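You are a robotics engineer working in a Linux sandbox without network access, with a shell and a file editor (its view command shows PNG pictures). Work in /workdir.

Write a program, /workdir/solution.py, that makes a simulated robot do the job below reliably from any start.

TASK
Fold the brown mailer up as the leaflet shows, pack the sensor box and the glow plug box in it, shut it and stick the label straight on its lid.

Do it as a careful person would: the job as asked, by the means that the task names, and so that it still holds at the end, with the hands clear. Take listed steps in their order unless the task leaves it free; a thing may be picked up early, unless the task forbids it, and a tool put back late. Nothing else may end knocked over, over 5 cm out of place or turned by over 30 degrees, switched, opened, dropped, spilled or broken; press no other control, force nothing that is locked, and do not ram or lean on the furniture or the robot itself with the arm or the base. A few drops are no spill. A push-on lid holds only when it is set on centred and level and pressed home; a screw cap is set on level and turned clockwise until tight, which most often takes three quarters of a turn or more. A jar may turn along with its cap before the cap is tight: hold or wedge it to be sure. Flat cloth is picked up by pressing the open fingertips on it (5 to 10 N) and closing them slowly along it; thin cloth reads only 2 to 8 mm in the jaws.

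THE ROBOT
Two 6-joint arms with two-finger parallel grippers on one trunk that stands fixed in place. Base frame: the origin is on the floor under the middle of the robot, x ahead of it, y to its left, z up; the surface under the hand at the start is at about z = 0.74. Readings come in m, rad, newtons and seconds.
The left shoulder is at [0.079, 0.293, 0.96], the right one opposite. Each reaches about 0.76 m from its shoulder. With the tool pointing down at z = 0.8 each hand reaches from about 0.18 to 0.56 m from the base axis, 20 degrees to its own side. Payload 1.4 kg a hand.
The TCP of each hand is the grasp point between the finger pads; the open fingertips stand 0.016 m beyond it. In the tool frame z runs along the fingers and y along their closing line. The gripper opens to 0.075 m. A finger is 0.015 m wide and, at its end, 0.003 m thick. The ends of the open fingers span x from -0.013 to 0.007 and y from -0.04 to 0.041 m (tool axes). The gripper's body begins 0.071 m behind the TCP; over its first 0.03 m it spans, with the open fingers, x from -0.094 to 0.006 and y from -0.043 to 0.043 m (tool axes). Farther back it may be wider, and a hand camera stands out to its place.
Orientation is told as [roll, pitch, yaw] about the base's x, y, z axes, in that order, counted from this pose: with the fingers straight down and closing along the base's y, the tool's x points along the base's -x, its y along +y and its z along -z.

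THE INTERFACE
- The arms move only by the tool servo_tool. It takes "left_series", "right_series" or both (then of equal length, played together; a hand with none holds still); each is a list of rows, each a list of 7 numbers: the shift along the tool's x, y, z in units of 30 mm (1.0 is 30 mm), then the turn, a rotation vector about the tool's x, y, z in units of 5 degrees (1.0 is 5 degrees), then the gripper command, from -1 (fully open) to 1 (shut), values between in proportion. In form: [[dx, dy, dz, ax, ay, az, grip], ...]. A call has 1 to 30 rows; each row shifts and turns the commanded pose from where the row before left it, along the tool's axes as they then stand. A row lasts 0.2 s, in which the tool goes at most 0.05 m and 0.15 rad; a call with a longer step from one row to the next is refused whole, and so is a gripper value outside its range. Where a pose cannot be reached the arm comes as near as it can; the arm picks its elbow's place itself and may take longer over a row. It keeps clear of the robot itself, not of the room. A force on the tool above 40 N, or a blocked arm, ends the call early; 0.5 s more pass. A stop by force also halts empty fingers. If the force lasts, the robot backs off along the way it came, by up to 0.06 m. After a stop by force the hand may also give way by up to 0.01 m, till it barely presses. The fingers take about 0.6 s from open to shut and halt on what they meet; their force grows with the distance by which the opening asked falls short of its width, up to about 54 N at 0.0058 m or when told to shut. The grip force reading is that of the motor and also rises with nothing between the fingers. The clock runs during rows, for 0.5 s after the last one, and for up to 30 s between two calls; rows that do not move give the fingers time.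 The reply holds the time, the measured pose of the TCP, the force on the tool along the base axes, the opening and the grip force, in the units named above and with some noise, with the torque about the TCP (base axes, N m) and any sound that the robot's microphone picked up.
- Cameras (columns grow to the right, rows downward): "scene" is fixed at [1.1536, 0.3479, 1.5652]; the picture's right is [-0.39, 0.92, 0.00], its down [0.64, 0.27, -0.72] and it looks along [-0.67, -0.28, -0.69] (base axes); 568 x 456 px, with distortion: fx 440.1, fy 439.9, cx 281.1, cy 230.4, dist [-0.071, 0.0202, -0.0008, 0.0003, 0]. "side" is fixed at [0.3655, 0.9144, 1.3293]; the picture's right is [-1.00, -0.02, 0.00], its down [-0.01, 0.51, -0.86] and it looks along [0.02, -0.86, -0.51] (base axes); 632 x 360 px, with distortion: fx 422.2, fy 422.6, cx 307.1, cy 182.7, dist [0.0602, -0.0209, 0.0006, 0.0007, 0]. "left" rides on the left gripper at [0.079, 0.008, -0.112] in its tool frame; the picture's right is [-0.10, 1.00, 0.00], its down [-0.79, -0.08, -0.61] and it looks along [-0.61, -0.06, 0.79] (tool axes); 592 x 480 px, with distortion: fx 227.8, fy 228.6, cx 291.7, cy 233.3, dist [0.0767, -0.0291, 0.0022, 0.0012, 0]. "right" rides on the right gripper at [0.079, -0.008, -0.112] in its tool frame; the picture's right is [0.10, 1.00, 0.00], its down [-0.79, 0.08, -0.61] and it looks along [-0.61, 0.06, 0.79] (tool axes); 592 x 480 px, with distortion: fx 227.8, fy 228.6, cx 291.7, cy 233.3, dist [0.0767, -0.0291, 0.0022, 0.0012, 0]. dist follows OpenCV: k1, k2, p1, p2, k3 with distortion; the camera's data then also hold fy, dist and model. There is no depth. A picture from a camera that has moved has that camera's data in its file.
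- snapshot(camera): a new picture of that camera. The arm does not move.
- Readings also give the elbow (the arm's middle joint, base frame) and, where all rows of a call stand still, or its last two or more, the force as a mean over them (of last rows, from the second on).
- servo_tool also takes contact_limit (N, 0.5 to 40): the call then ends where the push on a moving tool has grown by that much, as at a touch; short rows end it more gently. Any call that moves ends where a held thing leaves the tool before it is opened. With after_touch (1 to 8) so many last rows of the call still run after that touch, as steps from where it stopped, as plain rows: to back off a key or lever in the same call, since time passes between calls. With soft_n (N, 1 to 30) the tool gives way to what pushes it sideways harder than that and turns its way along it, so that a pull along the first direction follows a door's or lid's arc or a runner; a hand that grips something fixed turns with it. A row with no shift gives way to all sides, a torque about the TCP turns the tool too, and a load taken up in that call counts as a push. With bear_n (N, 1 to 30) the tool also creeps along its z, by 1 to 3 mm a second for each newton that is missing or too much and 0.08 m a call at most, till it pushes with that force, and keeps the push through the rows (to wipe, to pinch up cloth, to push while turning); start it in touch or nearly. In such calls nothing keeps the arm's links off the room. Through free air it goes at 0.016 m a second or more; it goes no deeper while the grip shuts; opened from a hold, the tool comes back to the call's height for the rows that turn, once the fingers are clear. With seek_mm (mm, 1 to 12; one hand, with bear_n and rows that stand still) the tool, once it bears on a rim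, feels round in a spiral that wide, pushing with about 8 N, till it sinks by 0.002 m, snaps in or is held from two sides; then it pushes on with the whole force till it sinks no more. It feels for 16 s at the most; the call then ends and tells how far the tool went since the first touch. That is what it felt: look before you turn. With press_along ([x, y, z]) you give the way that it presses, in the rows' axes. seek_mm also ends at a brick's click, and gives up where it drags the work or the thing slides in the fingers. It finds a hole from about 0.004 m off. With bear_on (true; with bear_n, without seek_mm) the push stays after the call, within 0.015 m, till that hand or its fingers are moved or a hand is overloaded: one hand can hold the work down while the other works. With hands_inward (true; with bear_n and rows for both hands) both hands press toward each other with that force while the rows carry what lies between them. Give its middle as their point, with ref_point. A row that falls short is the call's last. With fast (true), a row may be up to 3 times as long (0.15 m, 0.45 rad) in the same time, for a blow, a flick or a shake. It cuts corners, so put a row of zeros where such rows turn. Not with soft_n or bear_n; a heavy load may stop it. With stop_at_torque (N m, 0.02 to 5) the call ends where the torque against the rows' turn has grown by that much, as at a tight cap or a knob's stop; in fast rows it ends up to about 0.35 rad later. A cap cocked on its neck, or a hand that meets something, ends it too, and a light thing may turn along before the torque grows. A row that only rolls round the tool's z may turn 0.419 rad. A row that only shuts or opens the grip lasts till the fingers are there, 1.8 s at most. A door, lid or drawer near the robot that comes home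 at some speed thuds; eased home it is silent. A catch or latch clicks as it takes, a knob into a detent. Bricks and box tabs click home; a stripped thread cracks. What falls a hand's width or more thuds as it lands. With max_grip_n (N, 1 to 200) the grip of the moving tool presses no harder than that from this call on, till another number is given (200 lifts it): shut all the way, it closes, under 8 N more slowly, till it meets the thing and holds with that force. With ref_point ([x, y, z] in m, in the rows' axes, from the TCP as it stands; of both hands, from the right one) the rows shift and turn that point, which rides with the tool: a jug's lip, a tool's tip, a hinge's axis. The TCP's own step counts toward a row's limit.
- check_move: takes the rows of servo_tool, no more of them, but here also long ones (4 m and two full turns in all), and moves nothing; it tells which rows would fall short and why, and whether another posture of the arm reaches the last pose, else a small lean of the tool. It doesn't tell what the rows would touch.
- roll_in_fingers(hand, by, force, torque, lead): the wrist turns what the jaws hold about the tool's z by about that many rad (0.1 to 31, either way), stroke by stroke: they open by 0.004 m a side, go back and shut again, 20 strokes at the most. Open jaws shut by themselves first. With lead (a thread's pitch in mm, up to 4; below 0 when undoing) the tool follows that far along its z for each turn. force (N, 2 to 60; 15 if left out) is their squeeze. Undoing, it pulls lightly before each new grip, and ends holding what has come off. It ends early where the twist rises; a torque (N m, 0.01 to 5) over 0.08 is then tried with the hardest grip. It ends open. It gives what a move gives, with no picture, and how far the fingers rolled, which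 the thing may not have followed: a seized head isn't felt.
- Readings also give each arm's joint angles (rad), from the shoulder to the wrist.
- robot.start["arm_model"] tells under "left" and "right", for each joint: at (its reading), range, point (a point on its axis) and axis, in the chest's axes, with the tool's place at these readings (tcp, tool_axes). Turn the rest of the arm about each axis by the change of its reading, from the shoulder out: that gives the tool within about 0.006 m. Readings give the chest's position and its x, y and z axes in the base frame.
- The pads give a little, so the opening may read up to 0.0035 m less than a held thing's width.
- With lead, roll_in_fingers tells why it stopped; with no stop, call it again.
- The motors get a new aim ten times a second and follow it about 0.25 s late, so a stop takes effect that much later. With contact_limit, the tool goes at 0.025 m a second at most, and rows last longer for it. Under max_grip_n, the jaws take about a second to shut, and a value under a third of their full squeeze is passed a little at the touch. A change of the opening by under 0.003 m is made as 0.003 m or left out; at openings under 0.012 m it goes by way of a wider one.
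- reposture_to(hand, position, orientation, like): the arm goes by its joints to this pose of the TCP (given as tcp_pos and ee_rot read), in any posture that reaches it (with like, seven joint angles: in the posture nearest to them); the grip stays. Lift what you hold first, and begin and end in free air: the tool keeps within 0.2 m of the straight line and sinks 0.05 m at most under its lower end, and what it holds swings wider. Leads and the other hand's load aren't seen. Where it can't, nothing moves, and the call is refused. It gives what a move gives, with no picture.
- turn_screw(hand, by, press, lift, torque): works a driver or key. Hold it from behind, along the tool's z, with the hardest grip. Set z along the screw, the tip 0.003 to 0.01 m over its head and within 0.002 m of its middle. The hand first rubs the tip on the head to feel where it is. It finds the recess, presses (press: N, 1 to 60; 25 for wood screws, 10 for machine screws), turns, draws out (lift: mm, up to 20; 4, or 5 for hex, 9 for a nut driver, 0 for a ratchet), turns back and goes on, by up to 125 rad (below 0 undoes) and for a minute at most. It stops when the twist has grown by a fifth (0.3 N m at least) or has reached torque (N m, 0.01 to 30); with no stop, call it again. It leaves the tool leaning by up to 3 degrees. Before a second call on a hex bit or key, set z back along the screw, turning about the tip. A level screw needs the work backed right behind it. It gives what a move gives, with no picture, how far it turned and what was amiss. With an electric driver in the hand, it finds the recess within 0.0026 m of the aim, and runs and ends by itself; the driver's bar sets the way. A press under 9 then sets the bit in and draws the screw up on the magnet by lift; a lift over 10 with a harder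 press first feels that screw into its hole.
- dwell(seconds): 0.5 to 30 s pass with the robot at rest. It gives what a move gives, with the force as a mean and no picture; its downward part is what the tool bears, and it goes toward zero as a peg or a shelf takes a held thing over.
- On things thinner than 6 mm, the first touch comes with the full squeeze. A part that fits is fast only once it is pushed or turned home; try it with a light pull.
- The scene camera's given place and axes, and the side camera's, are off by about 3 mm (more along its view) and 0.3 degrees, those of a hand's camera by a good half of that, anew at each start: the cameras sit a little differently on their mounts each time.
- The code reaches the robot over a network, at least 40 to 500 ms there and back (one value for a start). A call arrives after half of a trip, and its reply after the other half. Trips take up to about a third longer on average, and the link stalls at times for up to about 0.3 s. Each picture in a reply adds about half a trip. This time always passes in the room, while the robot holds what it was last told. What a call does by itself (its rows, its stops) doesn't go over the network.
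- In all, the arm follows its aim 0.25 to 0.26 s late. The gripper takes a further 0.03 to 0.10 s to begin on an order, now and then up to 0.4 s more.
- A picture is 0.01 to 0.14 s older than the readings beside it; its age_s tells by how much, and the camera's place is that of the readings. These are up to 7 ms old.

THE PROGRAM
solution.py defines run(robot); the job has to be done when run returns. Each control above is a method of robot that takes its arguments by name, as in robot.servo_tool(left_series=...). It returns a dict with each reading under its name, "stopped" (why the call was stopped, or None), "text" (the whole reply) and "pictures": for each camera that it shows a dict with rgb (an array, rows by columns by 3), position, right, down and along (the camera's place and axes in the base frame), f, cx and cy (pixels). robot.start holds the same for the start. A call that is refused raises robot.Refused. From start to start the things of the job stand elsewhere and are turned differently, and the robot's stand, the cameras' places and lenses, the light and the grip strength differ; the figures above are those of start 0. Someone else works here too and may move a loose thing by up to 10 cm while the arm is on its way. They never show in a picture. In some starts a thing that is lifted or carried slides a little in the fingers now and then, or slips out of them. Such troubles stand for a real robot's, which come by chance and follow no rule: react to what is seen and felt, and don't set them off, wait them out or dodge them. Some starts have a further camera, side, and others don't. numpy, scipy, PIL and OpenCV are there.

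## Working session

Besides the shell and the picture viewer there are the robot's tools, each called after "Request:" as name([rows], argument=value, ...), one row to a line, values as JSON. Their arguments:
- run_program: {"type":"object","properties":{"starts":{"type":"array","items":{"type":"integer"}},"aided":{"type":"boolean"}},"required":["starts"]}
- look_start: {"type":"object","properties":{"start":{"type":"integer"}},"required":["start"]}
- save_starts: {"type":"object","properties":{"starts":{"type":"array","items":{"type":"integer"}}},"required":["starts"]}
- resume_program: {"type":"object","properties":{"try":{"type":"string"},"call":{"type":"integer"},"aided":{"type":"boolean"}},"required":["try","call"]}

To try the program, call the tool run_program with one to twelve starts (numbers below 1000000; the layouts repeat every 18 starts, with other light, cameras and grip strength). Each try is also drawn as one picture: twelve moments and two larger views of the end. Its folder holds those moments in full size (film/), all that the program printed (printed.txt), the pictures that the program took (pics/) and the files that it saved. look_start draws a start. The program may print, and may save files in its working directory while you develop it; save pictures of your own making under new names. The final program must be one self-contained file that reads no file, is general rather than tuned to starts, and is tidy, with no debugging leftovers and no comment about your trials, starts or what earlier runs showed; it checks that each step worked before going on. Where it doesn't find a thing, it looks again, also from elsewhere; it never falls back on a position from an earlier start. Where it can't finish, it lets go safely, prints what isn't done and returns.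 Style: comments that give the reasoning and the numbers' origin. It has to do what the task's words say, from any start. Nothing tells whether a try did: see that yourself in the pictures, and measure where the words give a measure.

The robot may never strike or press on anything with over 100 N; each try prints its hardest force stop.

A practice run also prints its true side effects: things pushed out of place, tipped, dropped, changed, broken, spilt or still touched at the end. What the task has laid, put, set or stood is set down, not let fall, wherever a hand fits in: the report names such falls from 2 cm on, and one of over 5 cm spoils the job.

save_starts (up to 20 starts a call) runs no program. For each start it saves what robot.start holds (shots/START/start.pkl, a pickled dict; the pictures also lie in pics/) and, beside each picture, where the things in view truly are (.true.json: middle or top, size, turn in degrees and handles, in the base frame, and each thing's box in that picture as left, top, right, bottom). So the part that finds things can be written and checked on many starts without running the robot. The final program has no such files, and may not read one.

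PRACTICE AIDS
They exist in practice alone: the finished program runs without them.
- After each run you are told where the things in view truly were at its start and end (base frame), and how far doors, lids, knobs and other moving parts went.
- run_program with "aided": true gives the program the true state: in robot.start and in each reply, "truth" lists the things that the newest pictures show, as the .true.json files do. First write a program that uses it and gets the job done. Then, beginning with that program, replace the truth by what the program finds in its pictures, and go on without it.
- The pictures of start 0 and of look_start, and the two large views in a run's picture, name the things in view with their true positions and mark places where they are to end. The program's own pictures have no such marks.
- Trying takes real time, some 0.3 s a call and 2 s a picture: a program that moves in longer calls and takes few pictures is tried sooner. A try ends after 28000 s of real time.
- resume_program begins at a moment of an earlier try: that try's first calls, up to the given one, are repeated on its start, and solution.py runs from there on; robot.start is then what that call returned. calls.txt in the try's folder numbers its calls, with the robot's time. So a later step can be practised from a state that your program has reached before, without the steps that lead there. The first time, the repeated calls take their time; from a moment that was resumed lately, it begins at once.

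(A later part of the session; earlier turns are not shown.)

```bash
cd /workdir && cat src/40_vision.py
```

```text
# ------------------------------------------------------------------ pictures

class View:
    """One picture, its lens, and the camera's pose (read at first, then corrected)."""

    def __init__(self, camera, picture, joints):
        self.camera, self.joints = camera, joints
        self.rgb = np.asarray(picture["rgb"])
        self.height, self.width = self.rgb.shape[:2]
        self.focal = np.array([picture["f"], picture.get("fy", picture["f"])])
        self.centre = np.array([picture["cx"], picture["cy"]])
        self.dist = np.array(picture.get("dist", np.zeros(5)), float)
        axes = np.array([picture[k] for k in ("right", "down", "along")], float).T
        self.read = pose(picture["position"], Rotation.from_matrix(axes).as_matrix())
        self.pose = self.read
        self.jitter = np.zeros(6)
        # Logarithms turn the light's strength and a camera's colour cast into plain offsets.
        logs = np.log(self.rgb.astype(np.float32) + 6)
        self.warmth = cv2.GaussianBlur(logs[..., 0] - logs[..., 2], (0, 0), 0.7)
        self.light = cv2.GaussianBlur(logs.mean(-1), (0, 0), 0.6)

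    @property
    def eye(self):
        return self.pose[:3, 3]

    def project(self, P):
        """Pixels of base-frame points; those far outside the view land far outside the picture."""
        c = (np.asarray(P, float) - self.eye) @ self.pose[:3, :3]
        xy = c[..., :2] / np.maximum(c[..., 2:], 1e-3)
        x, y = xy[..., 0], xy[..., 1]
        r2 = x * x + y * y
        near = np.minimum(r2, 3.0)      # the distortion polynomial holds only inside the picture
        k1, k2, p1, p2, k3 = self.dist
        radial = 1 + near * (k1 + near * (k2 + near * k3))
        fade = near / np.maximum(r2, 1e-12)
        u = x * radial + fade * (2 * p1 * x * y + p2 * (r2 + 2 * x * x))
        v = y * radial + fade * (2 * p2 * x * y + p1 * (r2 + 2 * y * y))
        return np.clip(np.stack([u, v], -1) * self.focal + self.centre, -2e4, 2e4)

    def rays(self, uv):
        """Base-frame directions through pixels."""
        K = np.array([[self.focal[0], 0, self.centre[0]], [0, self.focal[1], self.centre[1]], [0, 0, 1]])
        xy = cv2.undistortPoints(np.asarray(uv, float).reshape(-1, 1, 2), K, self.dist)[:, 0]
        return unit(np.c_[xy, np.ones(len(xy))] @ self.pose[:3, :3].T)

    def on_level(self, uv, z):
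        """Where the rays through pixels meet the level z."""
        d = self.rays(uv)
        return self.eye + d * ((z - self.eye[2]) / np.minimum(d[:, 2], -1e-6))[:, None]

    def holds(self, uv, border=3):
        return ((uv[..., 0] > border) & (uv[..., 0] < self.width - 1 - border)
                & (uv[..., 1] > border) & (uv[..., 1] < self.height - 1 - border))

    @staticmethod
    def sample(image, uv, order=1):
        return map_coordinates(image, [uv[..., 1], uv[..., 0]], order=order, mode="nearest")

    def fill(self, mask, P, value=1):
        cv2.fillPoly(mask, [np.round(self.project(P) * 8).astype(np.int32)], value, shift=3)


def hidden_by_panels(poses, eye, P, owner):
    """Which of the points P lie behind a panel other than their own."""
    hidden = np.zeros(len(P), bool)
    for k, name in enumerate(NAMES):
        back = inverse(poses[name])
        e, p = apply(back, eye), apply(back, P)
        rise = p[:, 2] - e[2]
        t = (CARD / 2 - e[2]) / np.where(np.abs(rise) < 1e-9, 1e-9, rise)
        ahead = (owner != k) & (t > 0) & ((1 - t) * np.linalg.norm(p - e, axis=1) > 0.004)
        hit = (e + t[:, None] * (p - e))[:, :2]
        a = PANELS[name][3]
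        b = np.roll(a, -1, 0)
        spans = (a[:, 1] > hit[:, 1:]) != (b[:, 1] > hit[:, 1:])
        cross = a[:, 0] + (hit[:, 1:] - a[:, 1]) * (b[:, 0] - a[:, 0]) / np.where(b[:, 1] == a[:, 1], 1, b[:, 1] - a[:, 1])
        hidden |= ahead & ((spans & (hit[:, :1] < cross)).sum(1) % 2 == 1)
    return hidden


def mailer_mask(view, poses):
    mask = np.zeros((view.height, view.width), np.uint8)
    for name in NAMES:
        for z in (0, CARD):
            view.fill(mask, apply(poses[name], np.c_[OUTLINES[name], np.full(len(OUTLINES[name]), z)]))
    return cv2.morphologyEx(mask, cv2.MORPH_CLOSE, np.ones((3, 3), np.uint8))


def silhouette(view, poses):
    """Points of the model that lie on its outline in this picture, with their outward pixel directions."""
    frames = np.array([poses[name] for name in NAMES])[RIM_OWNER]
    P = np.einsum("nij,nj->ni", frames[:, :3, :3], RIM_PLACE) + frames[:, :3, 3]
    N = np.einsum("nij,nj->ni", frames[:, :3, :3], RIM_NORMAL)
    up = frames[:, :3, 2]
    uv = view.project(P)
    along = view.project(P + 1e-4 * np.cross(up, N)) - uv
    n = unit(np.c_[along[:, 1], -along[:, 0]])
    n *= np.sign(((view.project(P + 1e-4 * N) - uv) * n).sum(1))[:, None]
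    # Of the card's two faces, the one that stands farther out draws the outline.
    P = P + up * (CARD / 2) * np.sign(((view.project(P + 1e-4 * up) - uv) * n).sum(1))[:, None]
    uv = view.project(P)
    mask = mailer_mask(view, poses)
    free = view.holds(uv, 5)
    for d in (2.0, 4.0):
        free &= view.sample(mask, uv + d * n, 0) == 0
    return P[free], n[free], RIM_OWNER[free]


def find_edges(view, P, n, reach, blocked):
    """Pixel offsets along n to where brown card ends, and which of them were found."""
    steps = np.arange(-reach - 3, reach + 3.01, 0.5)
    line = view.project(P)[:, None] + steps[None, :, None] * n[:, None]
    warmth, light = view.sample(view.warmth, line), view.sample(view.light, line)
    usable = view.holds(line, 1) & (view.sample(blocked, line, 0) == 0)
    # Card is about 0.45 warmer than the table; the dark gripper and the shadowed floor give no edge.
    drop = (warmth[:, :-6] - warmth[:, 6:]) * usable[:, :-6] * usable[:, 6:]
    drop *= (light[:, 6:] > np.log(55)) & (light[:, :-6] > np.log(28))
    steps = steps[3:-3]
    best = np.clip(np.argmax(drop * (1 - 0.35 * np.abs(steps) / reach), 1), 3, len(steps) - 4)
    rows, window = np.arange(len(P))[:, None], best[:, None] + np.arange(-3, 4)
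    peak = drop[rows[:, 0], best]
    weight = np.maximum(drop[rows, window] - 0.5 * peak[:, None], 1e-6)
    seen = usable[:, len(usable[0]) // 2] if len(P) else np.zeros(0, bool)
    return (weight * steps[window]).sum(1) / weight.sum(1), peak > 0.17, seen


ANCESTRY = np.zeros((len(NAMES), len(CREASES)), bool)
for _k, _name in enumerate(NAMES):
    while _name != "floor":
        ANCESTRY[_k, CREASES.index(_name)] = True
        _name = PANELS[_name][0]


def twist_pose(T, twist):
    """T shifted by twist[:3] and turned in place by twist[3:]."""
    return pose(T[:3, 3] + twist[:3], turn(twist[3:]) @ T[:3, :3])


class Tracker:
    """One Kalman filter for the mailer, both arms' errors and the fixed cameras' errors.

    The mailer's outline is known, so each picture of it both finds the mailer and
    calibrates the camera that took it, and with a hand camera the arm.
    """

    def __init__(self, chains):
        self.chains = chains
        spreads = {"mailer": np.r_[0.1, 0.1, 1.0, np.full(len(CREASES), 1e-3)]}
        spreads.update({hand: ARM_SPREAD for hand in HANDS})
        spreads.update({camera: np.r_[[0.004] * 3, [rad(0.3)] * 3] for camera in ("scene", "side")})
        ends = np.cumsum([len(s) for s in spreads.values()])
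        self.part = {key: slice(end - len(s), end) for (key, s), end in zip(spreads.items(), ends)}
        self.x = np.zeros(ends[-1])
        self.cov = np.diag(np.concatenate(list(spreads.values())) ** 2)

    def __getitem__(self, key):
        return self.x[self.part[key]]

    @property
    def frame(self):
        return pose([self.x[0], self.x[1], TABLE], turn(Z * self.x[2]))

    def angle(self, crease):
        return deg(self.x[3 + CREASES.index(crease)])

    def doubt(self, crease):
        i = 3 + CREASES.index(crease)
        return deg(np.sqrt(self.cov[i, i]))

    def _forget(self, i, value, spread):
        self.x[i] = value
        self.cov[i, :] = self.cov[:, i] = 0
        self.cov[i, i] = spread ** 2

    def expect(self, crease, angle, spread):
        """Start afresh on a crease that has been worked on (degrees)."""
        self._forget(3 + CREASES.index(crease), rad(angle), rad(spread))

    def expect_place(self, place, spread, turn_spread):
        for i, s in enumerate((spread, spread, turn_spread)):
            self._forget(i, place[i], s)

    def loosen(self, spread, turn_spread):
        """The mailer may have slid by about this much."""
        self.cov[:3, :3] += np.diag([spread, spread, turn_spread]) ** 2

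    def camera_pose(self, view, error=None):
        error = self[view.camera] if error is None else error
        if view.camera not in HANDS:
            return twist_pose(view.read, error)
        chain, q = self.chains[view.camera], view.joints[view.camera]
        seat = inverse(chain.tip(q)) @ view.read
        return chain.tip(q, error) @ twist_pose(seat, np.r_[error[19:22], error[16:19]])

    def place(self, view):
        view.pose = twist_pose(self.camera_pose(view), view.jitter)

    def _camera_slope(self, view):
        """How the camera's pose changes with each of its error terms."""
        error = self[view.camera]
        T = self.camera_pose(view)
        moved = [self.camera_pose(view, error + 1e-5 * e) for e in np.eye(len(error))]
        return np.array([np.r_[M[:3, 3] - T[:3, 3], turn_of(M[:3, :3] @ T[:3, :3].T)] for M in moved]).T / 1e-5

    def robot_mask(self, view):
        """Pixels that the arms may cover, drawn as rows of discs along their links."""
        mask = np.zeros((view.height, view.width), np.uint8)
        for hand in HANDS:
            if hand == view.camera:
                continue
            chain, q = self.chains[hand], view.joints[hand]
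            points, T = chain.links(q)[1], chain.tip(q, self[hand])
            wrist, palm = apply(T, [-0.044, 0, -0.17]), apply(T, [-0.044, 0, -0.10])
            rods = [(points[0], points[2], 0.055), (points[2], points[3], 0.055), (points[3], points[4], 0.05),
                    (points[4], wrist, 0.045), (wrist, palm, 0.045)]
            for a, b, radius in rods:
                P = np.linspace(a, b, 12)
                depth = (P - view.eye) @ view.pose[:3, 2]
                for uv, d in zip(view.project(P), depth):
                    if d > 0.05 and view.holds(uv, -150):
                        cv2.circle(mask, tuple(uv.astype(int)), int(view.focal[0] * radius / d), 1, -1)
        return mask

    def _slopes(self, view, poses, P, n, owner):
        """Change of each point's pixel along n with the mailer's state and with the camera's pose."""
        uv = view.project(P)
        g = np.stack([((view.project(P + 1e-5 * e) - uv) * n).sum(1) for e in (X, Y, Z)], 1) / 1e-5
        moment = np.cross(P, g)
        columns = [g[:, 0], g[:, 1], (moment - np.cross(poses["floor"][:3, 3], g))[:, 2]]
        for i, name in enumerate(CREASES):
            point, axis = apply(poses[name], PANELS[name][1]), poses[name][:3, :3] @ PANELS[name][2]
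            columns.append((moment - np.cross(point, g)) @ axis * ANCESTRY[owner, i])
        return np.array(columns).T, -np.c_[g, moment - np.cross(view.eye, g)]

    def update(self, views, reaches=(12, 8, 5, 3, 3)):
        """Fit everything to the outline in these pictures, searching that many pixels round by round.

        Returns the share of the expected outline that was found in place.
        """
        prior, information = self.x.copy(), np.linalg.inv(self.cov)
        slope = [self._camera_slope(view) for view in views]
        blocked = []
        for view in views:
            self.place(view)
            blocked.append(self.robot_mask(view))
        # Play in the joints leaves each hand picture about 0.6 mm and 0.1 degrees off the arm's model.
        play = {True: np.r_[[0.0006] * 3, [rad(0.1)] * 3], False: np.r_[[0.0002] * 3, [rad(0.02)] * 3]}
        size, count = len(self.x), len(views)
        for reach in reaches:
            poses, found = panel_poses(self["mailer"]), []
            for view, mask in zip(views, blocked):
                self.place(view)
                P, n, owner = silhouette(view, poses)
                offset, good, seen = find_edges(view, P, n, reach, mask)
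                by_mailer, by_camera = self._slopes(view, poses, P, n, owner)
                J = np.zeros((len(P), size + 6 * count))
                J[:, self.part["mailer"]] = by_mailer
                J[:, self.part[view.camera]] = by_camera @ slope[len(found)]
                J[:, size + 6 * len(found):][:, :6] = by_camera
                found.append((J, offset, good, seen, owner))
            J, offset, good, seen, owner = (np.concatenate(part) for part in zip(*found))
            known = np.diag(np.r_[np.zeros(size), np.concatenate([play[v.camera in HANDS] for v in views]) ** -2.0])
            known[:size, :size] = information
            away = np.r_[self.x - prior, np.concatenate([view.jitter for view in views])]
            step, rest = np.zeros(len(away)), offset
            for _ in range(4):
                # Neighbouring points share their errors, so each counts as 1.2 px, not its true 0.3 px.
                weight = good / (1 + (rest / max(0.7, reach / 4)) ** 2) / max(1.2, reach / 3) ** 2
                normal = (J.T * weight) @ J + known
                step = np.linalg.solve(normal, (J.T * weight) @ offset - known @ away)
                rest = offset - J @ step
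            self.x += step[:size]
            for view, jitter in zip(views, step[size:].reshape(-1, 6)):
                view.jitter = view.jitter + jitter
        self.cov = np.linalg.inv(normal)[:size, :size]
        for view in views:
            self.place(view)
        return (good & (np.abs(rest) < 1.5)).sum() / max(1, (good | seen).sum())


def find_blank(views, tracker):
    """Rough x, y and yaw of the flat blank: its outline is slid and turned over a map of brown."""
    cell, cells = 0.005, 260
    origin = np.array([-0.15, -0.65])
    grid = np.stack(np.meshgrid(*[origin[i] + cell * np.arange(cells) for i in (0, 1)]), -1)
    level = np.dstack([grid, np.full(grid.shape[:2], TABLE + CARD)])
    votes = np.zeros(grid.shape[:2], np.float32)
    for view in views:
        tracker.place(view)
        uv = view.project(level)
        light, warmth = view.sample(view.light, uv), view.sample(view.warmth, uv)
        usable = view.holds(uv) & (view.sample(tracker.robot_mask(view), uv, 0) == 0)
        table = usable & (light > np.percentile(light[usable], 75))
        extra = warmth - np.median(warmth[table])
        votes += usable * (light > np.median(light[table]) - 1.1) * np.clip((extra - 0.22) / 0.1, -1, 1)
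    best, half = (-np.inf,), 62
    for yaw in rad(np.arange(-180, 180, 3)):
        shape = np.zeros((2 * half + 1,) * 2, np.uint8)
        for name in NAMES:
            corners = PANELS[name][3] @ turn(Z * yaw)[:2, :2].T / cell + half
            cv2.fillPoly(shape, [np.round(corners * 8).astype(np.int32)], 1, shift=3)
        pattern = 2.0 * shape - cv2.dilate(shape, np.ones((9, 9), np.uint8))
        score = cv2.matchTemplate(votes, pattern.astype(np.float32), cv2.TM_CCORR)
        row, column = np.unravel_index(np.argmax(score), score.shape)
        best = max(best, (score[row, column] / shape.sum(), *(origin + cell * (np.array([column, row]) + half)), yaw))
    return np.array(best[1:]), best[0]
```

```bash
cd /workdir && cat dev/harness.py dev/e7.py dev/x8.py dev/build.py dev/show.py dev/lib.py; cat dev/reach.py; ls runs | tail -5
```

```text
# ================= DEV HARNESS =================
import pickle, base64, traceback, zlib
np.set_printoptions(precision=1,suppress=True,linewidth=200)
class Spy:
    def __init__(s,robot):
        s.r=robot; s.start=robot.start; s.n=0; s.log=[]; s.truth={}; s.last=robot.start; s.rig=None; s.tag=''
        s.note(robot.start)
    def note(s,r):
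        for t in r.get('truth') or []: s.truth[t['name']]=t
    def __getattr__(s,name):
        f=getattr(s.r,name)
        def call(**kw):
            s.n+=1
            r=f(**kw)
            e=dict(n=s.n,name=name,kw=kw,tag=s.tag,r={k:v for k,v in r.items() if k not in('pictures','text','truth')})
            if name=='snapshot':
                c=kw['camera']; p=dict(r['pictures'][c]); p['rgb']=cv2.imencode('.png',np.asarray(p['rgb']))[1].tobytes(); e['pic']=p; e['truth']=r.get('truth'); s.note(r)
                e['q']={h:np.array(s.last[h+'_joint angles'])[JOINTS] for h in HANDS}; e['w']={h:s.last[h+'_gripper_width'] for h in HANDS}
            elif 'time_s' in r:
                s.last=r
                x=[f'{k}: {v}' for k,v in r.items() if k not in s.start and 'allow' not in k and 'mean force' not in k and 'stops so far' not in k and not k.startswith('stopped in') and k not in('truth','pictures')]
                if r['stopped'] or x: print(f'   [{s.n}] !!',r['stopped'] or '',*x)
                if STRICT and (r['stopped'] and 'force' in r['stopped'] or any('out of reach' in k for k in r)): s.log.append(e); raise RuntimeError('short')
            if s.rig is not None:
                e['x']=s.rig.tracker.x.copy(); e['qd']={h:s.rig.arms[h].q.copy() for h in HANDS}; e['lead']={h:s.rig.arms[h].lead.copy() for h in HANDS}; e['push']={h:s.rig.arms[h].push.copy() for h in HANDS}
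                if name=='snapshot': e['cov']=s.rig.tracker.cov.astype('f8').copy()
            s.log.append(e)
            return r
        return call
SPY=None; CKPT={}; STRICT=True
def say(*a): print(f'[{SPY.n} t={SPY.last["time_s"]:.0f}]',*a)
def dump_state(g):
    d={k:v for k,v in g.__dict__.items() if k not in('robot','chains','arms','tracker','reading','fixed_cameras')}
    return dict(n=SPY.n,x=g.tracker.x.copy(),cov=g.tracker.cov.copy(),arms={h:{k:(v.copy() if hasattr(v,'copy') else v) for k,v in a.__dict__.items() if k!='chain'} for h,a in g.arms.items()},
                model=SPY.model,chest=SPY.chest,cams=g.fixed_cameras,extra=pickle.loads(pickle.dumps(d)),reading={k:v for k,v in SPY.last.items() if k not in('pictures','truth')},truth=dict(SPY.truth))
def ckpt(g,name):
    CKPT[name]=dump_state(g); SPY.tag=name; print(f'== ckpt {name} call {SPY.n} t={SPY.last["time_s"]:.0f}')
TRUE={n:'brown mailer '+{'front':'front wall','back':'back wall','tuck':'tuck flap'}.get(n,n).replace('outer','outer wall').replace('inner','inner wall').replace('top','wall top').replace('wing','lid wing') for n in CREASES}
def short(n): return ''.join(w[0] for w in n.split()).upper() if ' ' in n else n
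def true_state():
    m=SPY.truth['brown mailer']; return np.r_[m['centre'][:2],rad(m['yaw']),[rad(SPY.truth.get(TRUE[n],{}).get('now',0)) for n in CREASES]]
def text(x): return f'({x[0]*1000:.0f},{x[1]*1000:.0f},{deg(x[2]):.0f}) '+' '.join(f'{short(n)}={deg(a):.0f}' for n,a in zip(CREASES,x[3:]) if abs(a)>0.035)
def true_text():
    m=SPY.truth.get('brown mailer')
    return text(true_state())+(f" TILT {m['tilt']} z {m['centre'][2]}" if m['tilt'] else '') if m else ''
def peek(g,*cams,tag=''):
    old=SPY.tag; SPY.tag=tag or old
    for c in cams or ('scene',): SPY.snapshot(camera=c)
    SPY.tag=old; say(tag,'|',true_text())
def where(g,h,tag=''):
    M=inverse(g.tracker.frame); a=apply(M,g.tip(h)[:3,3])*1000; b=apply(M,g.goal(h)[:3,3])*1000
    say(tag,h,'at',a,'off',a-b,'F',M[:3,:3]@g.force(h),'w %.1f'%(g.width(h)*1000))
def run(robot):
    global SPY
    SPY=Spy(robot)
    st=pickle.loads(zlib.decompress(base64.b64decode(RESUME))) if RESUME else None
    if st:
        SPY.start=dict(st['reading']); SPY.start.update(arm_model=st['model'],pictures={c:None for c in st['cams']}); SPY.start['chest position']=st['chest']; SPY.n=st['n']; SPY.last=SPY.start; SPY.truth=st['truth']
    SPY.model=SPY.start['arm_model']; SPY.chest=SPY.start['chest position']
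    g=make(SPY); SPY.rig=g
    if st:
        g.tracker.x=st['x']; g.tracker.cov=st['cov']; g.__dict__.update(st['extra'])
        for h in HANDS: g.arms[h].__dict__.update(st['arms'][h])
    try: experiment(g)
    except Exception: traceback.print_exc(limit=-4)
    ckpt(g,'end')
    pickle.dump(dict(log=SPY.log,ckpt=CKPT,model=SPY.model,chest=SPY.chest,start=None if st else robot.start),open('log.pkl','wb'))
class Aided(Job):
    film=('scene',)
    def look(s,*cams):
        old=SPY.tag; SPY.tag='look'; views=[s.view(c) for c in cams or s.fixed_cameras+list(HANDS)]; SPY.tag=old
        x=true_state(); tr=s.tracker
        for n in ('sensor box','glow plug box'):
            t=SPY.truth[n]; h=np.array(t['size'])/2; s.things[n]=block(pose(t['centre'],turn(Z*rad(t['yaw']))),-h,h)
        t=SPY.truth['label']; s.things.setdefault('feeder',block(pose(t['centre'],turn(Z*rad(t['yaw']))),mm(-42,-62,-75),mm(105,62,12)))
        if np.linalg.norm(x[:2]-tr.x[:2])>0.003 or abs(wrap(x[2]-tr.x[2]))>rad(1.2): tr.expect_place(x[:3],0.001,rad(0.5))
        else: tr.loosen(0.001,rad(0.3))
        for n,a in zip(CREASES,x[3:]): tr.expect(n,deg(a),0.5)
        f=tr.update(views,(6,4,3,3)); say('look %.2f'%f,true_text(),'err',(tr.x[:2]-x[:2])*1000,'%.1f'%deg(tr.x[2]-x[2]))
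    def trace(s,label,az=None,el=None):
        M=s.tracker.frame[:3,:3].T; t=''
        for h in HANDS:
            if np.abs(s.arms[h].push[:3]).max()>0.01: t+=f" {h[0]} off{-M@s.behind(h)*1000} F{M@s.arms[h].push[:3]} w{s.width(h)*1000:.0f}"
        if az is not None:
            old=SPY.tag; SPY.tag=label
            for c in s.film: SPY.snapshot(camera=c)
            SPY.tag=old; t+=' | '+true_text()
        say(label,t.replace('[ ','[').replace('  ',' '))
def make(robot): return (Aided if AIDED else Job)(robot)
AIDED=True
def calibrate(g):
    tr=g.tracker; S=g.robot.start['pictures']
    v=g.view('scene',S['scene']); pl,sc=find_blank([v],tr); tr.expect_place(pl,0.01,0.05); tr.update([v])
    for h in HANDS: tr.update([g.view(h,S[h])],(30,20,12,8,5,3,3))
    fits=[]
    for h in HANDS:
        s=-SIDE[h]; g.park(OTHER[h])
        for d,a,lean,tw in [((0,0.04,0.15),180,0,0),((0.02,0.04,0.11),130,35,130),((0.0,0.07,0.12),80,20,160),((0.04,0.08,0.11),160,45,75),((-0.03,0.04,0.11),220,35,120),((0.0,0.12,0.10),170,25,-110)]:
            for t in np.linspace(0,1,8):
                c=np.r_[tr.x[:2]*(1-t)+t*np.array([0.36,s*0.12]),TABLE]; T=tool(c+np.array(d)*[1,s,1],heading(s*rad(a)),lean,heading(s*rad(tw))); q=g.chains[h].angles(T)
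                if g.chains[h].margin(q)>0.2 and clearance(arm_balls(g.chains[h],q,0),[BEAM])>0.03: break
            g.reach(h,Aim(T,0)); fits.append(tr.update([g.view(h)]))
    g.park(h); say('cal',np.array(fits)*100,text(tr['mailer']),'true',true_text())
def experiment(g):
    g.film=(); g.look('scene')
    g.carry(np.array([0.39,0.11,rad(-90)])); g.look('scene','left'); ckpt(g,'turned'); g.park('left')
    g.hold_floor('right'); g.trace=lambda *a:None
    for w in ('front','back'): g.fold_ear('right',w); g.look('right')
    del g.trace; ckpt(g,'ears'); g.film=('side','right')
    g.roll_wall('right'); ckpt(g,'rolled')
def up_aim(wall,a,off=5,x=82):
    if wall=='front': return at('right',on_panel('front',(x-10,-95,-off),front=a),-45,45,-50)
    return at('right',on_panel('back',(x,90,-off),back=a),-80,57,10)
def up(g,wall,peak,dwell=0):
    a0=g.tracker.angle(wall); first=up_aim(wall,a0,16)
    g.go('right',backed(first,0.06)); g.arrive('right',first)
    g.drive('right',g.placed([up_aim(wall,a) for a in np.linspace(a0,peak,4)]),tries=1,limit=8)
    if dwell: g.robot.dwell(seconds=dwell)
    g.trace('peak '+wall,100)
    g.ease('right',g.placed([up_aim(wall,a0),first,backed(first,0.06)]),1); g.look('right')
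def experiment(g):
    g.film=('right',)
    up(g,'back',92); up(g,'back',92,10); up(g,'front',95); up(g,'front',95,10); ckpt(g,'set')
    g.roll_wall('right')
import sys,glob,pickle,base64,zlib
# build.py exp.py [run ckpt]   |  build.py final
src=''.join(open(f).read() for f in sorted(glob.glob('/workdir/src/*.py')))
if sys.argv[1]!='final':
    res=''
    if len(sys.argv)>2:
        st=pickle.load(open(f'/workdir/runs/{sys.argv[2]}/log.pkl','rb'))['ckpt'][sys.argv[3]]
        res=base64.b64encode(zlib.compress(pickle.dumps(st))).decode(); print('resume',sys.argv[2],'call',st['n'])
    src+=open('/workdir/dev/harness.py').read()+open(sys.argv[1]).read()+f'\nRESUME={res!r}\n'
compile(src,'solution.py','exec')
open('/workdir/solution.py','w').write(src)
import sys; sys.path.insert(0,'/workdir/dev')
from lib import *
# show.py run cols size [first last] [cams]   -> crops about the mailer for fixed cameras
D=load(sys.argv[1]); cols=int(sys.argv[2]); size=int(sys.argv[3]); lo=int(sys.argv[4]) if len(sys.argv)>4 else 0; hi=int(sys.argv[5]) if len(sys.argv)>5 else 1e9
cams=sys.argv[6].split(',') if len(sys.argv)>6 else None; span=float(sys.argv[7]) if len(sys.argv)>7 else 0.2
ims=[]
for e in D['snaps']:
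    if not lo<=e['n']<=hi or (cams and cams!=['all'] and e['kw']['camera'] not in cams): continue
    v,tr=getview(D,e); im=v.rgb[:,:,::-1]
    if v.camera not in HANDS:
        c=np.r_[tr.x[:2],0.79]; uv=v.project(c); r=span*v.focal[0]/np.linalg.norm(c-v.eye); s=size/(2*r)
        im=cv2.warpAffine(im,np.array([[s,0,size/2-s*uv[0]],[0,s,size*0.4-s*uv[1]]]),(size,int(size*0.8)),flags=cv2.INTER_CUBIC)
    else: im=cv2.resize(im[::-1,::-1],(size,int(size*0.8)),interpolation=cv2.INTER_AREA)
    im=im.copy(); cv2.putText(im,f"{e['n']} {v.camera} {e['tag']}",(3,14),0,0.5,(0,0,255),2); ims.append(im)
print(len(ims)); grid(ims,cols)
import glob, pickle, sys, json, os
sys.path.insert(0,'/workdir/tmp')
for _f in sorted(glob.glob('/workdir/src/*.py')): exec(compile(open(_f).read(),_f,'exec'))
np.set_printoptions(precision=2,suppress=True,linewidth=200)
def draw(view,state,sc=1):
    im=cv2.resize(view.rgb[:,:,::-1],None,fx=sc,fy=sc,interpolation=cv2.INTER_CUBIC); poses=panel_poses(state)
    frames = np.array([poses[name] for name in NAMES])[RIM_OWNER]
    P = np.einsum("nij,nj->ni", frames[:, :3, :3], RIM_PLACE) + frames[:, :3, 3]
    hid=hidden_by_panels(poses,view.eye,P,RIM_OWNER)
    for uv in view.project(P[~hid]): cv2.circle(im,tuple((((uv+0.5)*sc-0.5)*8).astype(int)),4,(255,0,0),-1,cv2.LINE_AA,3)
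    return im
def grid(ims,cols,out='/workdir/tmp/a.png'):
    H=max(i.shape[0] for i in ims);W=max(i.shape[1] for i in ims)
    ims=[cv2.copyMakeBorder(np.ascontiguousarray(i),0,H-i.shape[0],0,W-i.shape[1],0) for i in ims]
    while len(ims)%cols: ims.append(np.zeros_like(ims[0]))
    cv2.imwrite(out,np.vstack([np.hstack(ims[i:i+cols]) for i in range(0,len(ims),cols)]))
def load(run):
    D=pickle.load(open(f'/workdir/runs/{run}/log.pkl','rb'))
    D['chains']={h:Chain(D['model'][h],np.array(D['chest'])) for h in HANDS}
    D['snaps']=[e for e in D['log'] if 'pic' in e]
    return D
def getview(D,e):
    p=dict(e['pic']); p['rgb']=cv2.imdecode(np.frombuffer(p['rgb'],np.uint8),1)
    v=View(e['kw']['camera'],p,e['q']); tr=Tracker(D['chains']); tr.x=e['x'].copy(); tr.cov=e['cov'].copy(); tr.place(v); v.widths=e['w']
    return v,tr
import sys; sys.path.insert(0,'/workdir/dev')
from bench import *
CH={h:Chain(MODEL[h],np.array(CHEST)) for h in HANDS}
def frames(P):
    P=np.array(P,float); T=np.zeros((len(P),4,4)); c,s=np.cos(rad(P[:,2])),np.sin(rad(P[:,2]))
    T[:,0,0]=T[:,1,1]=c; T[:,0,1]=-s; T[:,1,0]=s; T[:,2,2]=T[:,3,3]=1; T[:,:2,3]=P[:,:2]; T[:,2,3]=TABLE; return T
def judge(hand,aim,P):
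    q=CH[hand].angles(frames(P)@aim.at); m=CH[hand].margin(q); qq=np.nan_to_num(q)
    slack=np.minimum(qq-CH[hand].range[:,0],CH[hand].range[:,1]-qq); m=np.where(m==-1,-1,np.minimum(m,(3.1-qq[:,2]-0.0)*9))
    return m,slack.argmin(1)+1,clearance(arm_balls(CH[hand],qq,aim.width or 0),[BEAM])
def table(needs,P):
    print(' '*14+' '.join('%3.0f,%3.0f,%4.0f'%(p[0]*100,p[1]*100,p[2]) for p in P))
    for name,hand,aim in needs:
        m,j,c=judge(hand,aim,P); print('%-13s '%name+' '.join('   far      ' if a==-1 else ('%4.0f J%d '%(deg(a),b))+('B%3.0f'%(d*1000) if d<0.03 else '    ') for a,b,d in zip(m,j,c)))
def region(needs,yaws,xs=np.arange(0.46,0.27,-0.03),ys=np.arange(0.18,-0.13,-0.03)):
    rows=['']*len(xs)
    for yaw in yaws:
        P=[(x,y,yaw) for x in xs for y in ys]; sc=np.full(len(P),9.)
        for name,hand,aim in needs:
            m,j,c=judge(hand,aim,P); sc=np.minimum(sc,np.minimum(deg(m)/2,c*1000/4))
        for i,r in enumerate(sc.reshape(len(xs),-1)): rows[i]+=''.join('.' if v<0 else str(int(v)) for v in r)+'  '
    print('     '+''.join('%-13d'%y for y in yaws)); print('\n'.join('%.2f '%x+r for x,r in zip(xs,rows)))
def mkstate(cx,cy,yaw,**ang):
    x=np.r_[cx,cy,rad(yaw),np.zeros(len(CREASES))]
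    for n,a in ang.items():
        n=n.replace('_',' ')
        for k,c in enumerate(CREASES):
            if c==n or c.endswith(' '+n): x[3+k]=rad(a)
    return x
def off_panel(C,name,T):
    p=apply(inverse(T),C); o=PANELS[name][3]; e=np.roll(o,-1,0)-o; w=p[...,None,:2]-o
    t=np.clip((w*e).sum(-1)/(e*e).sum(-1),0,1); d=np.linalg.norm(w-t[...,None]*e,axis=-1).min(-1); cr=e[:,0]*w[...,1]-e[:,1]*w[...,0]
    ins=(np.abs(p[...,0])<0.09)&(p[...,1]<-0.054)&(p[...,1]>-0.1203) if name=='front' else (cr>=-2e-5).all(-1)|(cr<=2e-5).all(-1)
    return np.hypot(np.where(ins,0,d),np.maximum(np.abs(p[...,2]-CARD/2)-CARD/2,0))
def rate(hand,Ts,states,width=0,skip=2,names=NAMES,other=None):
    """Ts (N,4,4) in mailer frame -> joint margin deg, clearance mm from panels, table, beam, other; worst over states"""
    out=np.full((len(Ts),5),999.)
    for i,st in enumerate(states):
        P=panel_poses(st); q=CH[hand].angles(P['floor']@Ts); m=CH[hand].margin(q); out[:,0]=np.minimum(out[:,0],deg(m)); ok=out[:,0]>0
        if not ok.any(): break
        C,r=arm_balls(CH[hand],q[ok],width); keep=np.ones(len(r),bool); keep[:skip]=False; keep[9:9+skip]=False; Ck,rk=C[:,keep],r[keep]
        new=np.c_[np.min([(off_panel(Ck,n,P[n])-rk).min(1) for n in names],0),(Ck[...,2]-rk-TABLE).min(1),clearance((C,r),[BEAM]),
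                  np.ones(len(C)) if other is None else apart((C,r),arm_balls(CH[OTHER[hand]],CH[OTHER[hand]].angles(P['floor']@other.at),other.width or 0))]*1000
        out[ok,1:]=np.minimum(out[ok,1:],new)
    return out
def search(hand,side,points,states,cams=range(-180,180,15),leans=range(0,70,8),tos=range(-180,180,15),top=5,need=(15,8,5,20,35),**k):
    G=[(p,c,l,t) for p in points for l in leans for t in (tos if l else [0]) for c in cams]
    Ts=np.array([at(side,g[0],*g[1:]).at for g in G]); R=rate(hand,Ts,states,**k); sc=np.where(R[:,0]>0,(R/np.array(need)).min(1),-9)
    for i in np.argsort(-sc)[:top]: print('  %.2f'%sc[i],G[i],R[i].round().astype(int))
023_start1
024_start1
025_start1
026_start1
027_start1
```

```bash
cd /workdir && cat dev/bench.py; cat tmp/b1.py tmp/b2.py
```

```text
"""My own rough bench model (from my measurements) with a robot-like interface, to try motions quickly."""
import os; os.environ['MUJOCO_GL']='disable'; os.environ['OPENBLAS_NUM_THREADS']='1'
from scipy.spatial import ConvexHull
import sys; sys.path.insert(0,'/workdir/dev')
import mujoco, pickle, copy
from lib import *
_D=pickle.load(open('/workdir/runs/005_start5/log.pkl','rb')); MODEL,CHEST=_D['model'],_D['chest']; del _D
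def S(v): return ' '.join('%.6g'%x for x in np.ravel(v))
def Q(R): return S(Rotation.from_matrix(R).as_quat()[[3,0,1,2]])
def slab(rows,s): return np.array([(x,s*y,z) for z,x0,x1,t in rows for x in (x0,x1) for y in (0,t)])/1000
BOXES={'sensor box':((75,42,21),0.06,'0.1 0.6 0.2 1'),'glow plug box':((115,30,19),0.05,'0.1 0.2 0.8 1')}
def xml(place,boxes,P):
    A=[];B=[];ACT=[];EQ=[]
    def mesh(name,V,extra): A.append(f'<mesh name="{name}" vertex="{S(V)}"/>'); return f'<geom type="mesh" mesh="{name}" {extra}/>'
    def panel(n):
        par,pt,ax,o=PANELS[n]; o=o.copy(); k=n.replace(' ','_')
        if n=='front': o=np.array([(-90,-54),(90,-54),(90,-120.3),(-90,-120.3)])/1000
        if 'outer' in n: o[:,1]*=0.995
        if 'ear' in n: o=np.array([(a,b) for a in (o[:,0].min(),o[:,0].max()) for b in (o[:,1].min(),o[:,1].max())])
        V=np.vstack([np.c_[o,np.full(len(o),z)] for z in (0.0001,CARD-0.0001)])
        s=f'<body name="{k}" '+(f'pos="{place[0]} {place[1]} {TABLE}" quat="{Q(turn(Z*place[2]))}"><freejoint name="mailer"/>' if n=='floor' else '>')
        if n!='floor':
            L=np.ptp(o@ax[:2]) if 'wing' not in n else 0.096
            s+=f'<joint name="{k}" pos="{S(pt)}" axis="{S(ax)}" stiffness="{P["k"]*L*10}" damping="{0.03*L*2}" armature="0.00005" frictionloss="0.01" solreffriction="0.004 1" solimpfriction="0.99 0.999 0.001"/>'
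        ex=f'class="card" density="{P["rho"]}"'
        if len(o)==4 and 'inner' not in n and 'top' not in n: c=(V.max(0)+V.min(0))/2; s+=f'<geom type="box" pos="{S(c)}" size="{S(np.ptp(V,axis=0)/2)}" {ex}/>'
        else: s+=mesh(k,V,ex)
        return s+''.join(panel(m) for m in NAMES if PANELS[m][0]==n)+'</body>'
    B.append(panel('floor'))
    for n,(x,y,a) in boxes.items():
        sz,kg,c=BOXES[n]; B.append(f'<body name="{n}" pos="{x} {y} {TABLE+sz[2]/2000}" quat="{Q(turn(Z*a))}"><freejoint/><geom type="box" size="{S(np.array(sz)/2000)}" mass="{kg}" rgba="{c}" contype="1" conaffinity="7" friction="0.4"/></body>')
    for i,h in enumerate(HANDS):
        ch=Chain(MODEL[h],np.array(CHEST)); T,pts,axs=ch.links(ch.at); s=''; cc=f'class="arm" contype="{2<<i}" conaffinity="{7-(2<<i)}"'
        hub=pts[4]+axs[4]*((apply(T,[-0.044,0,0])-pts[4])@axs[4]); cm=np.vstack([pts[1:],apply(T,[-0.044,0,-0.135])])
        for j in range(6):
            s+=f'<body name="{h}{j}" gravcomp="1"><inertial pos="{S(cm[j])}" mass="{max(LINK_KG[j],0.2)}" diaginertia="0.001 0.001 0.001"/><joint name="{h}{j}" pos="{S(pts[j])}" axis="{S(axs[j])}" ref="{ch.at[j]}" range="{S(ch.range[j])}" frictionloss="{LAG[j]*STIFFNESS[j]*P["jf"]}" solreffriction="0.004 1" solimpfriction="0.99 0.999 0.001" armature="{0.03 if j<3 else 0.005}"/>'
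            if j==1: s+=f'<geom type="capsule" fromto="{S(pts[1])} {S(pts[2])}" size="0.035" {cc}/>'
            if j==2: s+=f'<geom type="capsule" fromto="{S(pts[2])} {S(pts[3])}" size="0.033" {cc}/>'
            if j==3: s+=f'<geom type="capsule" fromto="{S(pts[3])} {S(hub+unit(pts[4]-hub)*0.05)}" size="0.03" {cc}/>'
            if j==4: s+=f'<geom type="capsule" fromto="{S(hub)} {S(hub+unit(pts[4]-hub)*0.055)}" size="0.032" {cc}/>'
            ACT.append(f'<position joint="{h}{j}" kp="{P["ks"]/(1/STIFFNESS[j]+FLEX[j])}" kv="{7 if j<3 else 1.0}"/>')
        s+=f'<body name="{h}tip" pos="{S(T[:3,3])}" quat="{Q(T[:3,:3])}" gravcomp="1">'
        s+=f'<geom type="box" pos="-0.04 0 -0.087" size="0.054 0.045 0.015" mass="0.001" {cc}/><geom type="capsule" fromto="-0.044 0 -0.12 -0.044 0 -0.175" size="0.031" mass="0.001" {cc}/>'
        s+=f'<geom type="capsule" fromto="-0.02 0 -0.137 0.08 0 -0.137" size="0.006" mass="0.001" {cc}/><geom type="box" pos="0.088 0 -0.136" size="0.014 0.014 0.014" mass="0.001" {cc}/>'
        for sg,n in ((1,'a'),(-1,'b')):
            s+=f'<body name="{h}{n}" gravcomp="1"><joint name="{h}{n}" type="slide" axis="0 {sg} 0" range="0 0.0376" armature="0.3" damping="20"/>'
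            s+=mesh(f'{h}{n}1',slab([(0,-4,7,2.8),(-3,-6,8,3.6),(-16,-10,9,7.5),(-50,-12,12,17),(-72,-12,13,21)],sg),f'mass="0.02" {cc}')
            s+=mesh(f'{h}{n}2',slab([(-15,-9,0,7),(-33,-30,0,11),(-50,-49,0,17),(-72,-70,0,21)],sg),f'mass="0.02" {cc}')
            s+=mesh(f'{h}{n}3',slab([(-56,-55,-50,18),(-62,-94,-50,20),(-72,-94,-50,21)],sg),f'mass="0.02" {cc}')+'</body>'
        B.append(s+'</body>'*7); EQ.append(f'<joint joint1="{h}a" joint2="{h}b" solref="0.004 1" solimp="0.99 0.999 0.001"/>')
        ACT.append(f'<position joint="{h}a" kp="37000" kv="100" forcerange="-108 108"/>')
    return f'''<mujoco><compiler angle="radian"/><option timestep="0.002" integrator="implicitfast" cone="elliptic" impratio="10"><flag multiccd="enable"/></option>
<visual><global offwidth="900" offheight="700"/><headlight ambient=".45 .45 .45" diffuse=".5 .5 .5" specular="0 0 0"/></visual>
<default><geom solref="0.004 1" solimp="0.97 0.995 0.0005"/><default class="card"><geom rgba=".8 .6 .35 1" friction="{P["mc"]}" contype="1" conaffinity="7"/></default>
<default class="arm"><geom rgba=".35 .35 .38 1" friction="{P["mf"]}"/></default></default><asset>{"".join(A)}</asset>
<worldbody><light pos="1 0.6 2" dir="-0.6 -0.5 -1" diffuse=".3 .3 .3" directional="true" castshadow="false"/><geom name="table" type="plane" pos="0 0 {TABLE}" size="1 1 .1" rgba=".8 .8 .78 1" friction="{P["mt"]}" priority="1" contype="1" conaffinity="7"/>
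<geom name="beam" type="box" pos="{S((BEAM[1]+BEAM[2])/2)}" size="{S((BEAM[2]-BEAM[1])/2)}" rgba=".3 .3 .3 .4" contype="1" conaffinity="7"/>{"".join(B)}</worldbody>
<equality>{"".join(EQ)}</equality><actuator>{"".join(ACT)}</actuator></mujoco>'''
PAR=dict(k=0.15,rho=170,mt=0.4,mc=0.4,mf=0.6,jf=0.9,ks=1.0,share=0.56)
class Bench:
    Refused=RuntimeError
    def __init__(s,place=(0.37,0,-90),angles={},boxes={},**P):
        s.P={**PAR,**P}; s.m=m=mujoco.MjModel.from_xml_string(xml((place[0],place[1],rad(place[2])),boxes,s.P)); s.d=d=mujoco.MjData(m); s.boxes=list(boxes); s.boxes0=boxes
        s.ch={h:Chain(MODEL[h],np.array(CHEST)) for h in HANDS}; s.ad={h:m.joint(h+'0').qposadr[0] for h in HANDS}
        s.cj=np.array([m.joint(n.replace(' ','_')).qposadr[0] for n in CREASES]); s.ci=np.array([m.joint(n.replace(' ','_')).id for n in CREASES]); s.k0=m.jnt_stiffness[s.ci].copy()
        for n,a in angles.items():
            for k,c in enumerate(CREASES):
                if c==n or c.endswith(' '+n): d.qpos[s.cj[k]]=rad(a)
        s.peak=np.where(d.qpos[s.cj]>0,d.qpos[s.cj]/s.P['share']+rad(10),0); s.crease()
        s.cmd={};s.aim={};s.w={};s.wt={}; s.locked=set(); s.n=0; s.film=[]; s.ren=None; s.hits={}
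        for i,h in enumerate(HANDS):
            q=s.ch[h].angles(tool([0.32,-SIDE[h]*0.3,0.98],-X)); d.qpos[s.ad[h]:][:8]=[*q,0.0375,0.0375]; s.aim[h]=q; s.cmd[h]=s.ch[h].tip(q)@inverse(TIP); s.w[h]=s.wt[h]=0.075; d.ctrl[7*i:7*i+7]=[*q,0.0375]
        s.latch(); s.wait(0.3); s.start=s.read(); s.start.update({'arm_model':MODEL,'chest position':CHEST,'pictures':{}})
    def latch(s):
        for side in HANDS:
            k=[CREASES.index(f'{side} {n}') for n in ('outer','top','inner')]
            if side in s.locked: continue
            e=apply(inverse(s.body('floor'))@s.body(side+'_inner'),mm(SIDE[side]*END_X,0,1.4))
            if abs(e[0])>0.0845 and e[2]<0.007 and s.d.qpos[s.cj[k[1]]]+s.d.qpos[s.cj[k[2]]]>2.8:
                s.locked.add(side); s.m.qpos_spring[s.cj[k]]=np.pi/2; s.m.jnt_stiffness[s.ci[k]]=8; s.click=True
    def crease(s):
        free=s.m.jnt_stiffness[s.ci]<5; rest=s.P['share']*np.maximum(s.peak-rad(10),0); f=rad(1.5)+0.15*rest
        s.m.qpos_spring[s.cj[free]]=np.maximum(rest-f,0)[free]; s.m.dof_frictionloss[s.m.jnt_dofadr[s.ci]]=s.k0*f
    def body(s,n): b=s.d.body(n); return pose(b.xpos,b.xmat.reshape(3,3))
    def tick(s):
        m,d=s.m,s.d
        for i,h in enumerate(HANDS):
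            d.ctrl[7*i:7*i+6]+=0.1*(s.aim[h]-d.ctrl[7*i:7*i+6]); s.w[h]+=np.clip(s.wt[h]-s.w[h],-0.00125,0.00125); d.ctrl[7*i+6]=s.w[h]/2
        mujoco.mj_step(m,d,5)
        a=d.qpos[s.cj]; s.peak=np.maximum(s.peak,a); s.crease()
        if a.max()>1.3: s.latch()
    def wait(s,t):
        for _ in range(int(t*100)): s.tick()
    def read(s):
        r={'time_s':s.d.time,'stopped':None,'text':'','pictures':{}}
        for i,h in enumerate(HANDS):
            q=s.d.qpos[s.ad[h]:][:6].copy(); q=q+(s.d.ctrl[7*i:7*i+6]-q)*FLEX/(1/STIFFNESS+FLEX); r[h+'_joint angles']=list(np.insert(q,2,0)); r[h+'_gripper_width']=2*s.d.qpos[s.ad[h]+6]
            r[h+'_contact_force']=-np.linalg.lstsq(s.ch[h].jacobian(q).T,s.d.actuator_force[7*i:7*i+6],rcond=None)[0][:3]
        return r
    def servo_tool(s,max_grip_n=None,contact_limit=None,**kw):
        s.n+=1; rows={h:kw[h+'_series'] for h in HANDS if h+'_series' in kw}; short={}; s.click=False
        for k in range(len(next(iter(rows.values())))):
            new={}
            for h,R in rows.items():
                r=np.array(R[k]); assert np.linalg.norm(r[:3])*0.03<=0.0501 and np.linalg.norm(r[3:6])*rad(5)<=0.1501,('long row',r)
                s.cmd[h]=s.cmd[h]@pose(r[:3]*0.03,turn(r[3:6]*rad(5))); q=s.ch[h].angles(s.cmd[h]@TIP); miss=-s.ch[h].margin(q); q=s.aim[h] if miss>0.5 else np.clip(q,*s.ch[h].range.T); new[h]=(s.aim[h],q)
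                if miss>0.004: short[h+' hand out of reach']=miss
                s.wt[h]=(1-r[6])/2*0.075-(0.006 if r[6]>0.999 else 0)
                if max_grip_n: s.m.actuator_forcerange[7*HANDS.index(h)+6,0]=-2*min(54,max_grip_n)
            for t in range(20):
                for h,(a,b) in new.items(): s.aim[h]=a+(b-a)*(t+1)/20
                s.tick()
            s.note()
        s.wait(0.7); s.note(); r={**s.read(),**short}
        if s.click: r['sound']='click'
        return r
    def dwell(s,seconds): s.wait(seconds); return s.read()
    def contacts(s,least=0.3):
        out={}; f=np.zeros(6)
        for i,c in enumerate(s.d.contact):
            mujoco.mj_contactForce(s.m,s.d,i,f); n=tuple(s.m.geom(g).name or s.m.body(s.m.geom_bodyid[g]).name for g in c.geom); out[n]=out.get(n,0)+f[0]
        return {k:v for k,v in out.items() if v>least}
    def note(s):
        for k,v in s.contacts().items():
            if any(n[-1].isdigit() or n.endswith('tip') for n in k) or 'beam' in k or (k[0][:-1] in HANDS and k[1][:-1] in HANDS): s.hits[k]=max(s.hits.get(k,0),v)
    def state(s):
        T=s.body('floor'); return np.r_[T[:2,3],np.arctan2(T[1,0],T[0,0]),s.d.qpos[s.cj]]
    def text(s):
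        x=s.state(); T=s.body('floor'); ab=lambda n:''.join(w[0] for w in n.split()).upper() if ' ' in n else n
        return f'({x[0]*1000:.0f},{x[1]*1000:.0f},{deg(x[2]):.0f}) up {1000*(T[2,3]-TABLE):.0f} tilt {deg(np.arccos(min(1,T[2,2]))):.0f} '+' '.join(f'{ab(n)}={deg(a):.0f}' for n,a in zip(CREASES,x[3:]) if abs(a)>0.05)
    def shot(s,label='',az=0,el=30,span=0.44,size=(360,270)):
        m,d=s.m,s.d
        if s.ren is None:
            s.ren=[]; sph=unit(np.array([(np.cos(a)*np.cos(e),np.sin(a)*np.cos(e),np.sin(e)) for a in rad(np.arange(0,360,45)) for e in rad([-60,0,60])]))
                t,z=m.geom_type[g],m.geom_size[g]
                if t==7: i=m.geom_dataid[g]; V=m.mesh_vert[m.mesh_vertadr[i]:][:m.mesh_vertnum[i]].astype(float)
                elif t==6 and m.geom(g).name!='beam': V=np.array([(a,b,c) for a in(-1,1) for b in(-1,1) for c in(-1,1)])*z
                elif t==3 and m.body(m.geom_bodyid[g]).name[-1] not in '12': V=np.vstack([sph*z[0]+Z*z[1],sph*z[0]-Z*z[1]])
                else: continue
                H=ConvexHull(V); s.ren.append((g,V,H.simplices,H.equations[:,:3]))
        x=s.state(); a=x[2]+rad(90+az); f=np.r_[np.cos(rad(el))*heading(a)[:2],-np.sin(rad(el))]; r=heading(a-np.pi/2); R=np.array([r,np.cross(f,r),f]); w,h=size
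        im=np.full((h,w,3),225,np.uint8); zb=np.full((h,w),9.0); c=np.array([x[0],x[1],0.815])
        for g,V,F,N in s.ren:
            G=d.geom_xmat[g].reshape(3,3); P=(V@G.T+d.geom_xpos[g]-c)@R.T; uv=P[:,:2]*w/span+[w/2,h/2]; n=N@G.T@R.T; col=m.geom_rgba[g][2::-1]*255; bn=m.body(m.geom_bodyid[g]).name
            if 'ear' in bn or 'wing' in bn or bn=='tuck' or 'inner' in bn: col=col*[0.8,0.85,1.1]
            for t,nn in zip(F,n):
                if nn[2]>-1e-3: continue
                p=uv[t]; lo=np.maximum(np.floor(p.min(0)).astype(int),0); hi=np.minimum(np.ceil(p.max(0)).astype(int)+1,size)
                if (hi<=lo).any(): continue
                k=np.zeros((hi[1]-lo[1],hi[0]-lo[0]),np.uint8); cv2.fillConvexPoly(k,((p-lo)*8).astype(np.int32),1,shift=3)
                z=np.clip(P[t[0],2]-(nn[0]*(np.arange(lo[0],hi[0])[None]-p[0,0])+nn[1]*(np.arange(lo[1],hi[1])[:,None]-p[0,1]))*span/w/nn[2],P[t,2].min(),P[t,2].max())
                Zb=zb[lo[1]:hi[1],lo[0]:hi[0]]; ok=(k>0)&(z<Zb); Zb[ok]=z[ok]; im[lo[1]:hi[1],lo[0]:hi[0]][ok]=np.clip(col*(0.7+0.5*nn@unit([0.4,-0.7,-0.6])),0,255)
        im[np.abs(cv2.Laplacian(np.minimum(zb,1),cv2.CV_64F))>0.012]//=2; cv2.putText(im,label,(3,14),0,0.5,(0,0,255),1); s.film.append(im)
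    def save(s): return dict(d=copy.copy(s.d),spring=s.m.qpos_spring.copy(),k=s.m.jnt_stiffness.copy(),fr=s.m.actuator_forcerange.copy(),py=copy.deepcopy((s.cmd,s.aim,s.w,s.wt,s.locked,s.peak)))
    def load(s,st):
        s.d=copy.copy(st['d']); s.m.qpos_spring[:]=st['spring']; s.m.jnt_stiffness[:]=st['k']; s.m.actuator_forcerange[:]=st['fr']; s.cmd,s.aim,s.w,s.wt,s.locked,s.peak=copy.deepcopy(st['py'])
class BJob(Job):
    noise=0
    def look(s,*a,**k):
        x=s.robot.state(); s.tracker.x[:len(x)]=x+s.noise*np.r_[0.001,0.001,0.007,np.full(len(x)-3,0.03)]*np.random.randn(len(x))
    def trace(s,label,az=None,el=30):
        b=s.robot; c={k:v for k,v in b.contacts().items() if any(n[:-1] in HANDS or n[:-3] in HANDS for n in k)}
        print(f'{label:9s} t={b.d.time:.0f}',b.text(),'|',' '.join(f'{k[0]}/{k[1]}:{v:.0f}' for k,v in c.items()).replace('right','R').replace('left','L'),'| hits '+' '.join(f'{k[0]}/{k[1]}:{v:.0f}' for k,v in b.hits.items()) if b.hits else ''); b.hits={}
        for a in ([] if az is None else np.atleast_1d(az)): b.shot(label,a,el)
def start(*a,**k):
    b=Bench(*a,**k); g=BJob(b); g.look(); return b,g
def keep(b,g,name): pickle.dump((b.save(),{h:{k:v for k,v in a.__dict__.items() if k!='chain'} for h,a in g.arms.items()},g.tracker.x,g.reading,b.P,b.boxes0),open(f'/workdir/tmp/bench_{name}.pkl','wb'))
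def again(name):
    st,arms,x,r,P,boxes=pickle.load(open(f'/workdir/tmp/bench_{name}.pkl','rb')); b,g=start(boxes=boxes,**P); b.load(st); g.tracker.x=x; g.reading=r
    for h in HANDS: g.arms[h].__dict__.update(arms[h])
    return b,g
import contextlib,traceback,time
@contextlib.contextmanager
def trial(b,cols=4):
    t0=time.time()
    try: yield
    except Exception: traceback.print_exc(limit=-3); b.shot('error',60)
    print('%.0fs calls %d'%(time.time()-t0,b.n))
    if b.film: grid(b.film,cols)
import sys; sys.path.insert(0,'/workdir/dev')
from bench import *
b,g=start((0.415,0.065,-26),{'front':15,'tuck':19})
with trial(b):
    g.raise_back('left'); g.look(); b.film=b.film[-4:]; keep(b,g,'back'); g.raise_front('right'); g.look(); keep(b,g,'front')
    g.carry(np.array([0.405,0.10,rad(-90)])); g.look(); keep(b,g,'turned')
import sys; sys.path.insert(0,'/workdir/dev')
from bench import *
ckpt=lambda *a:None
exec(open('/workdir/dev/x8.py').read())
b,g=start((0.388,0.109,-90),{'front':61,'back':53,'tuck':18,'inner':16,'right front ear':66,'right back ear':64})
with trial(b): g.hold_floor('right'); experiment(g)
```

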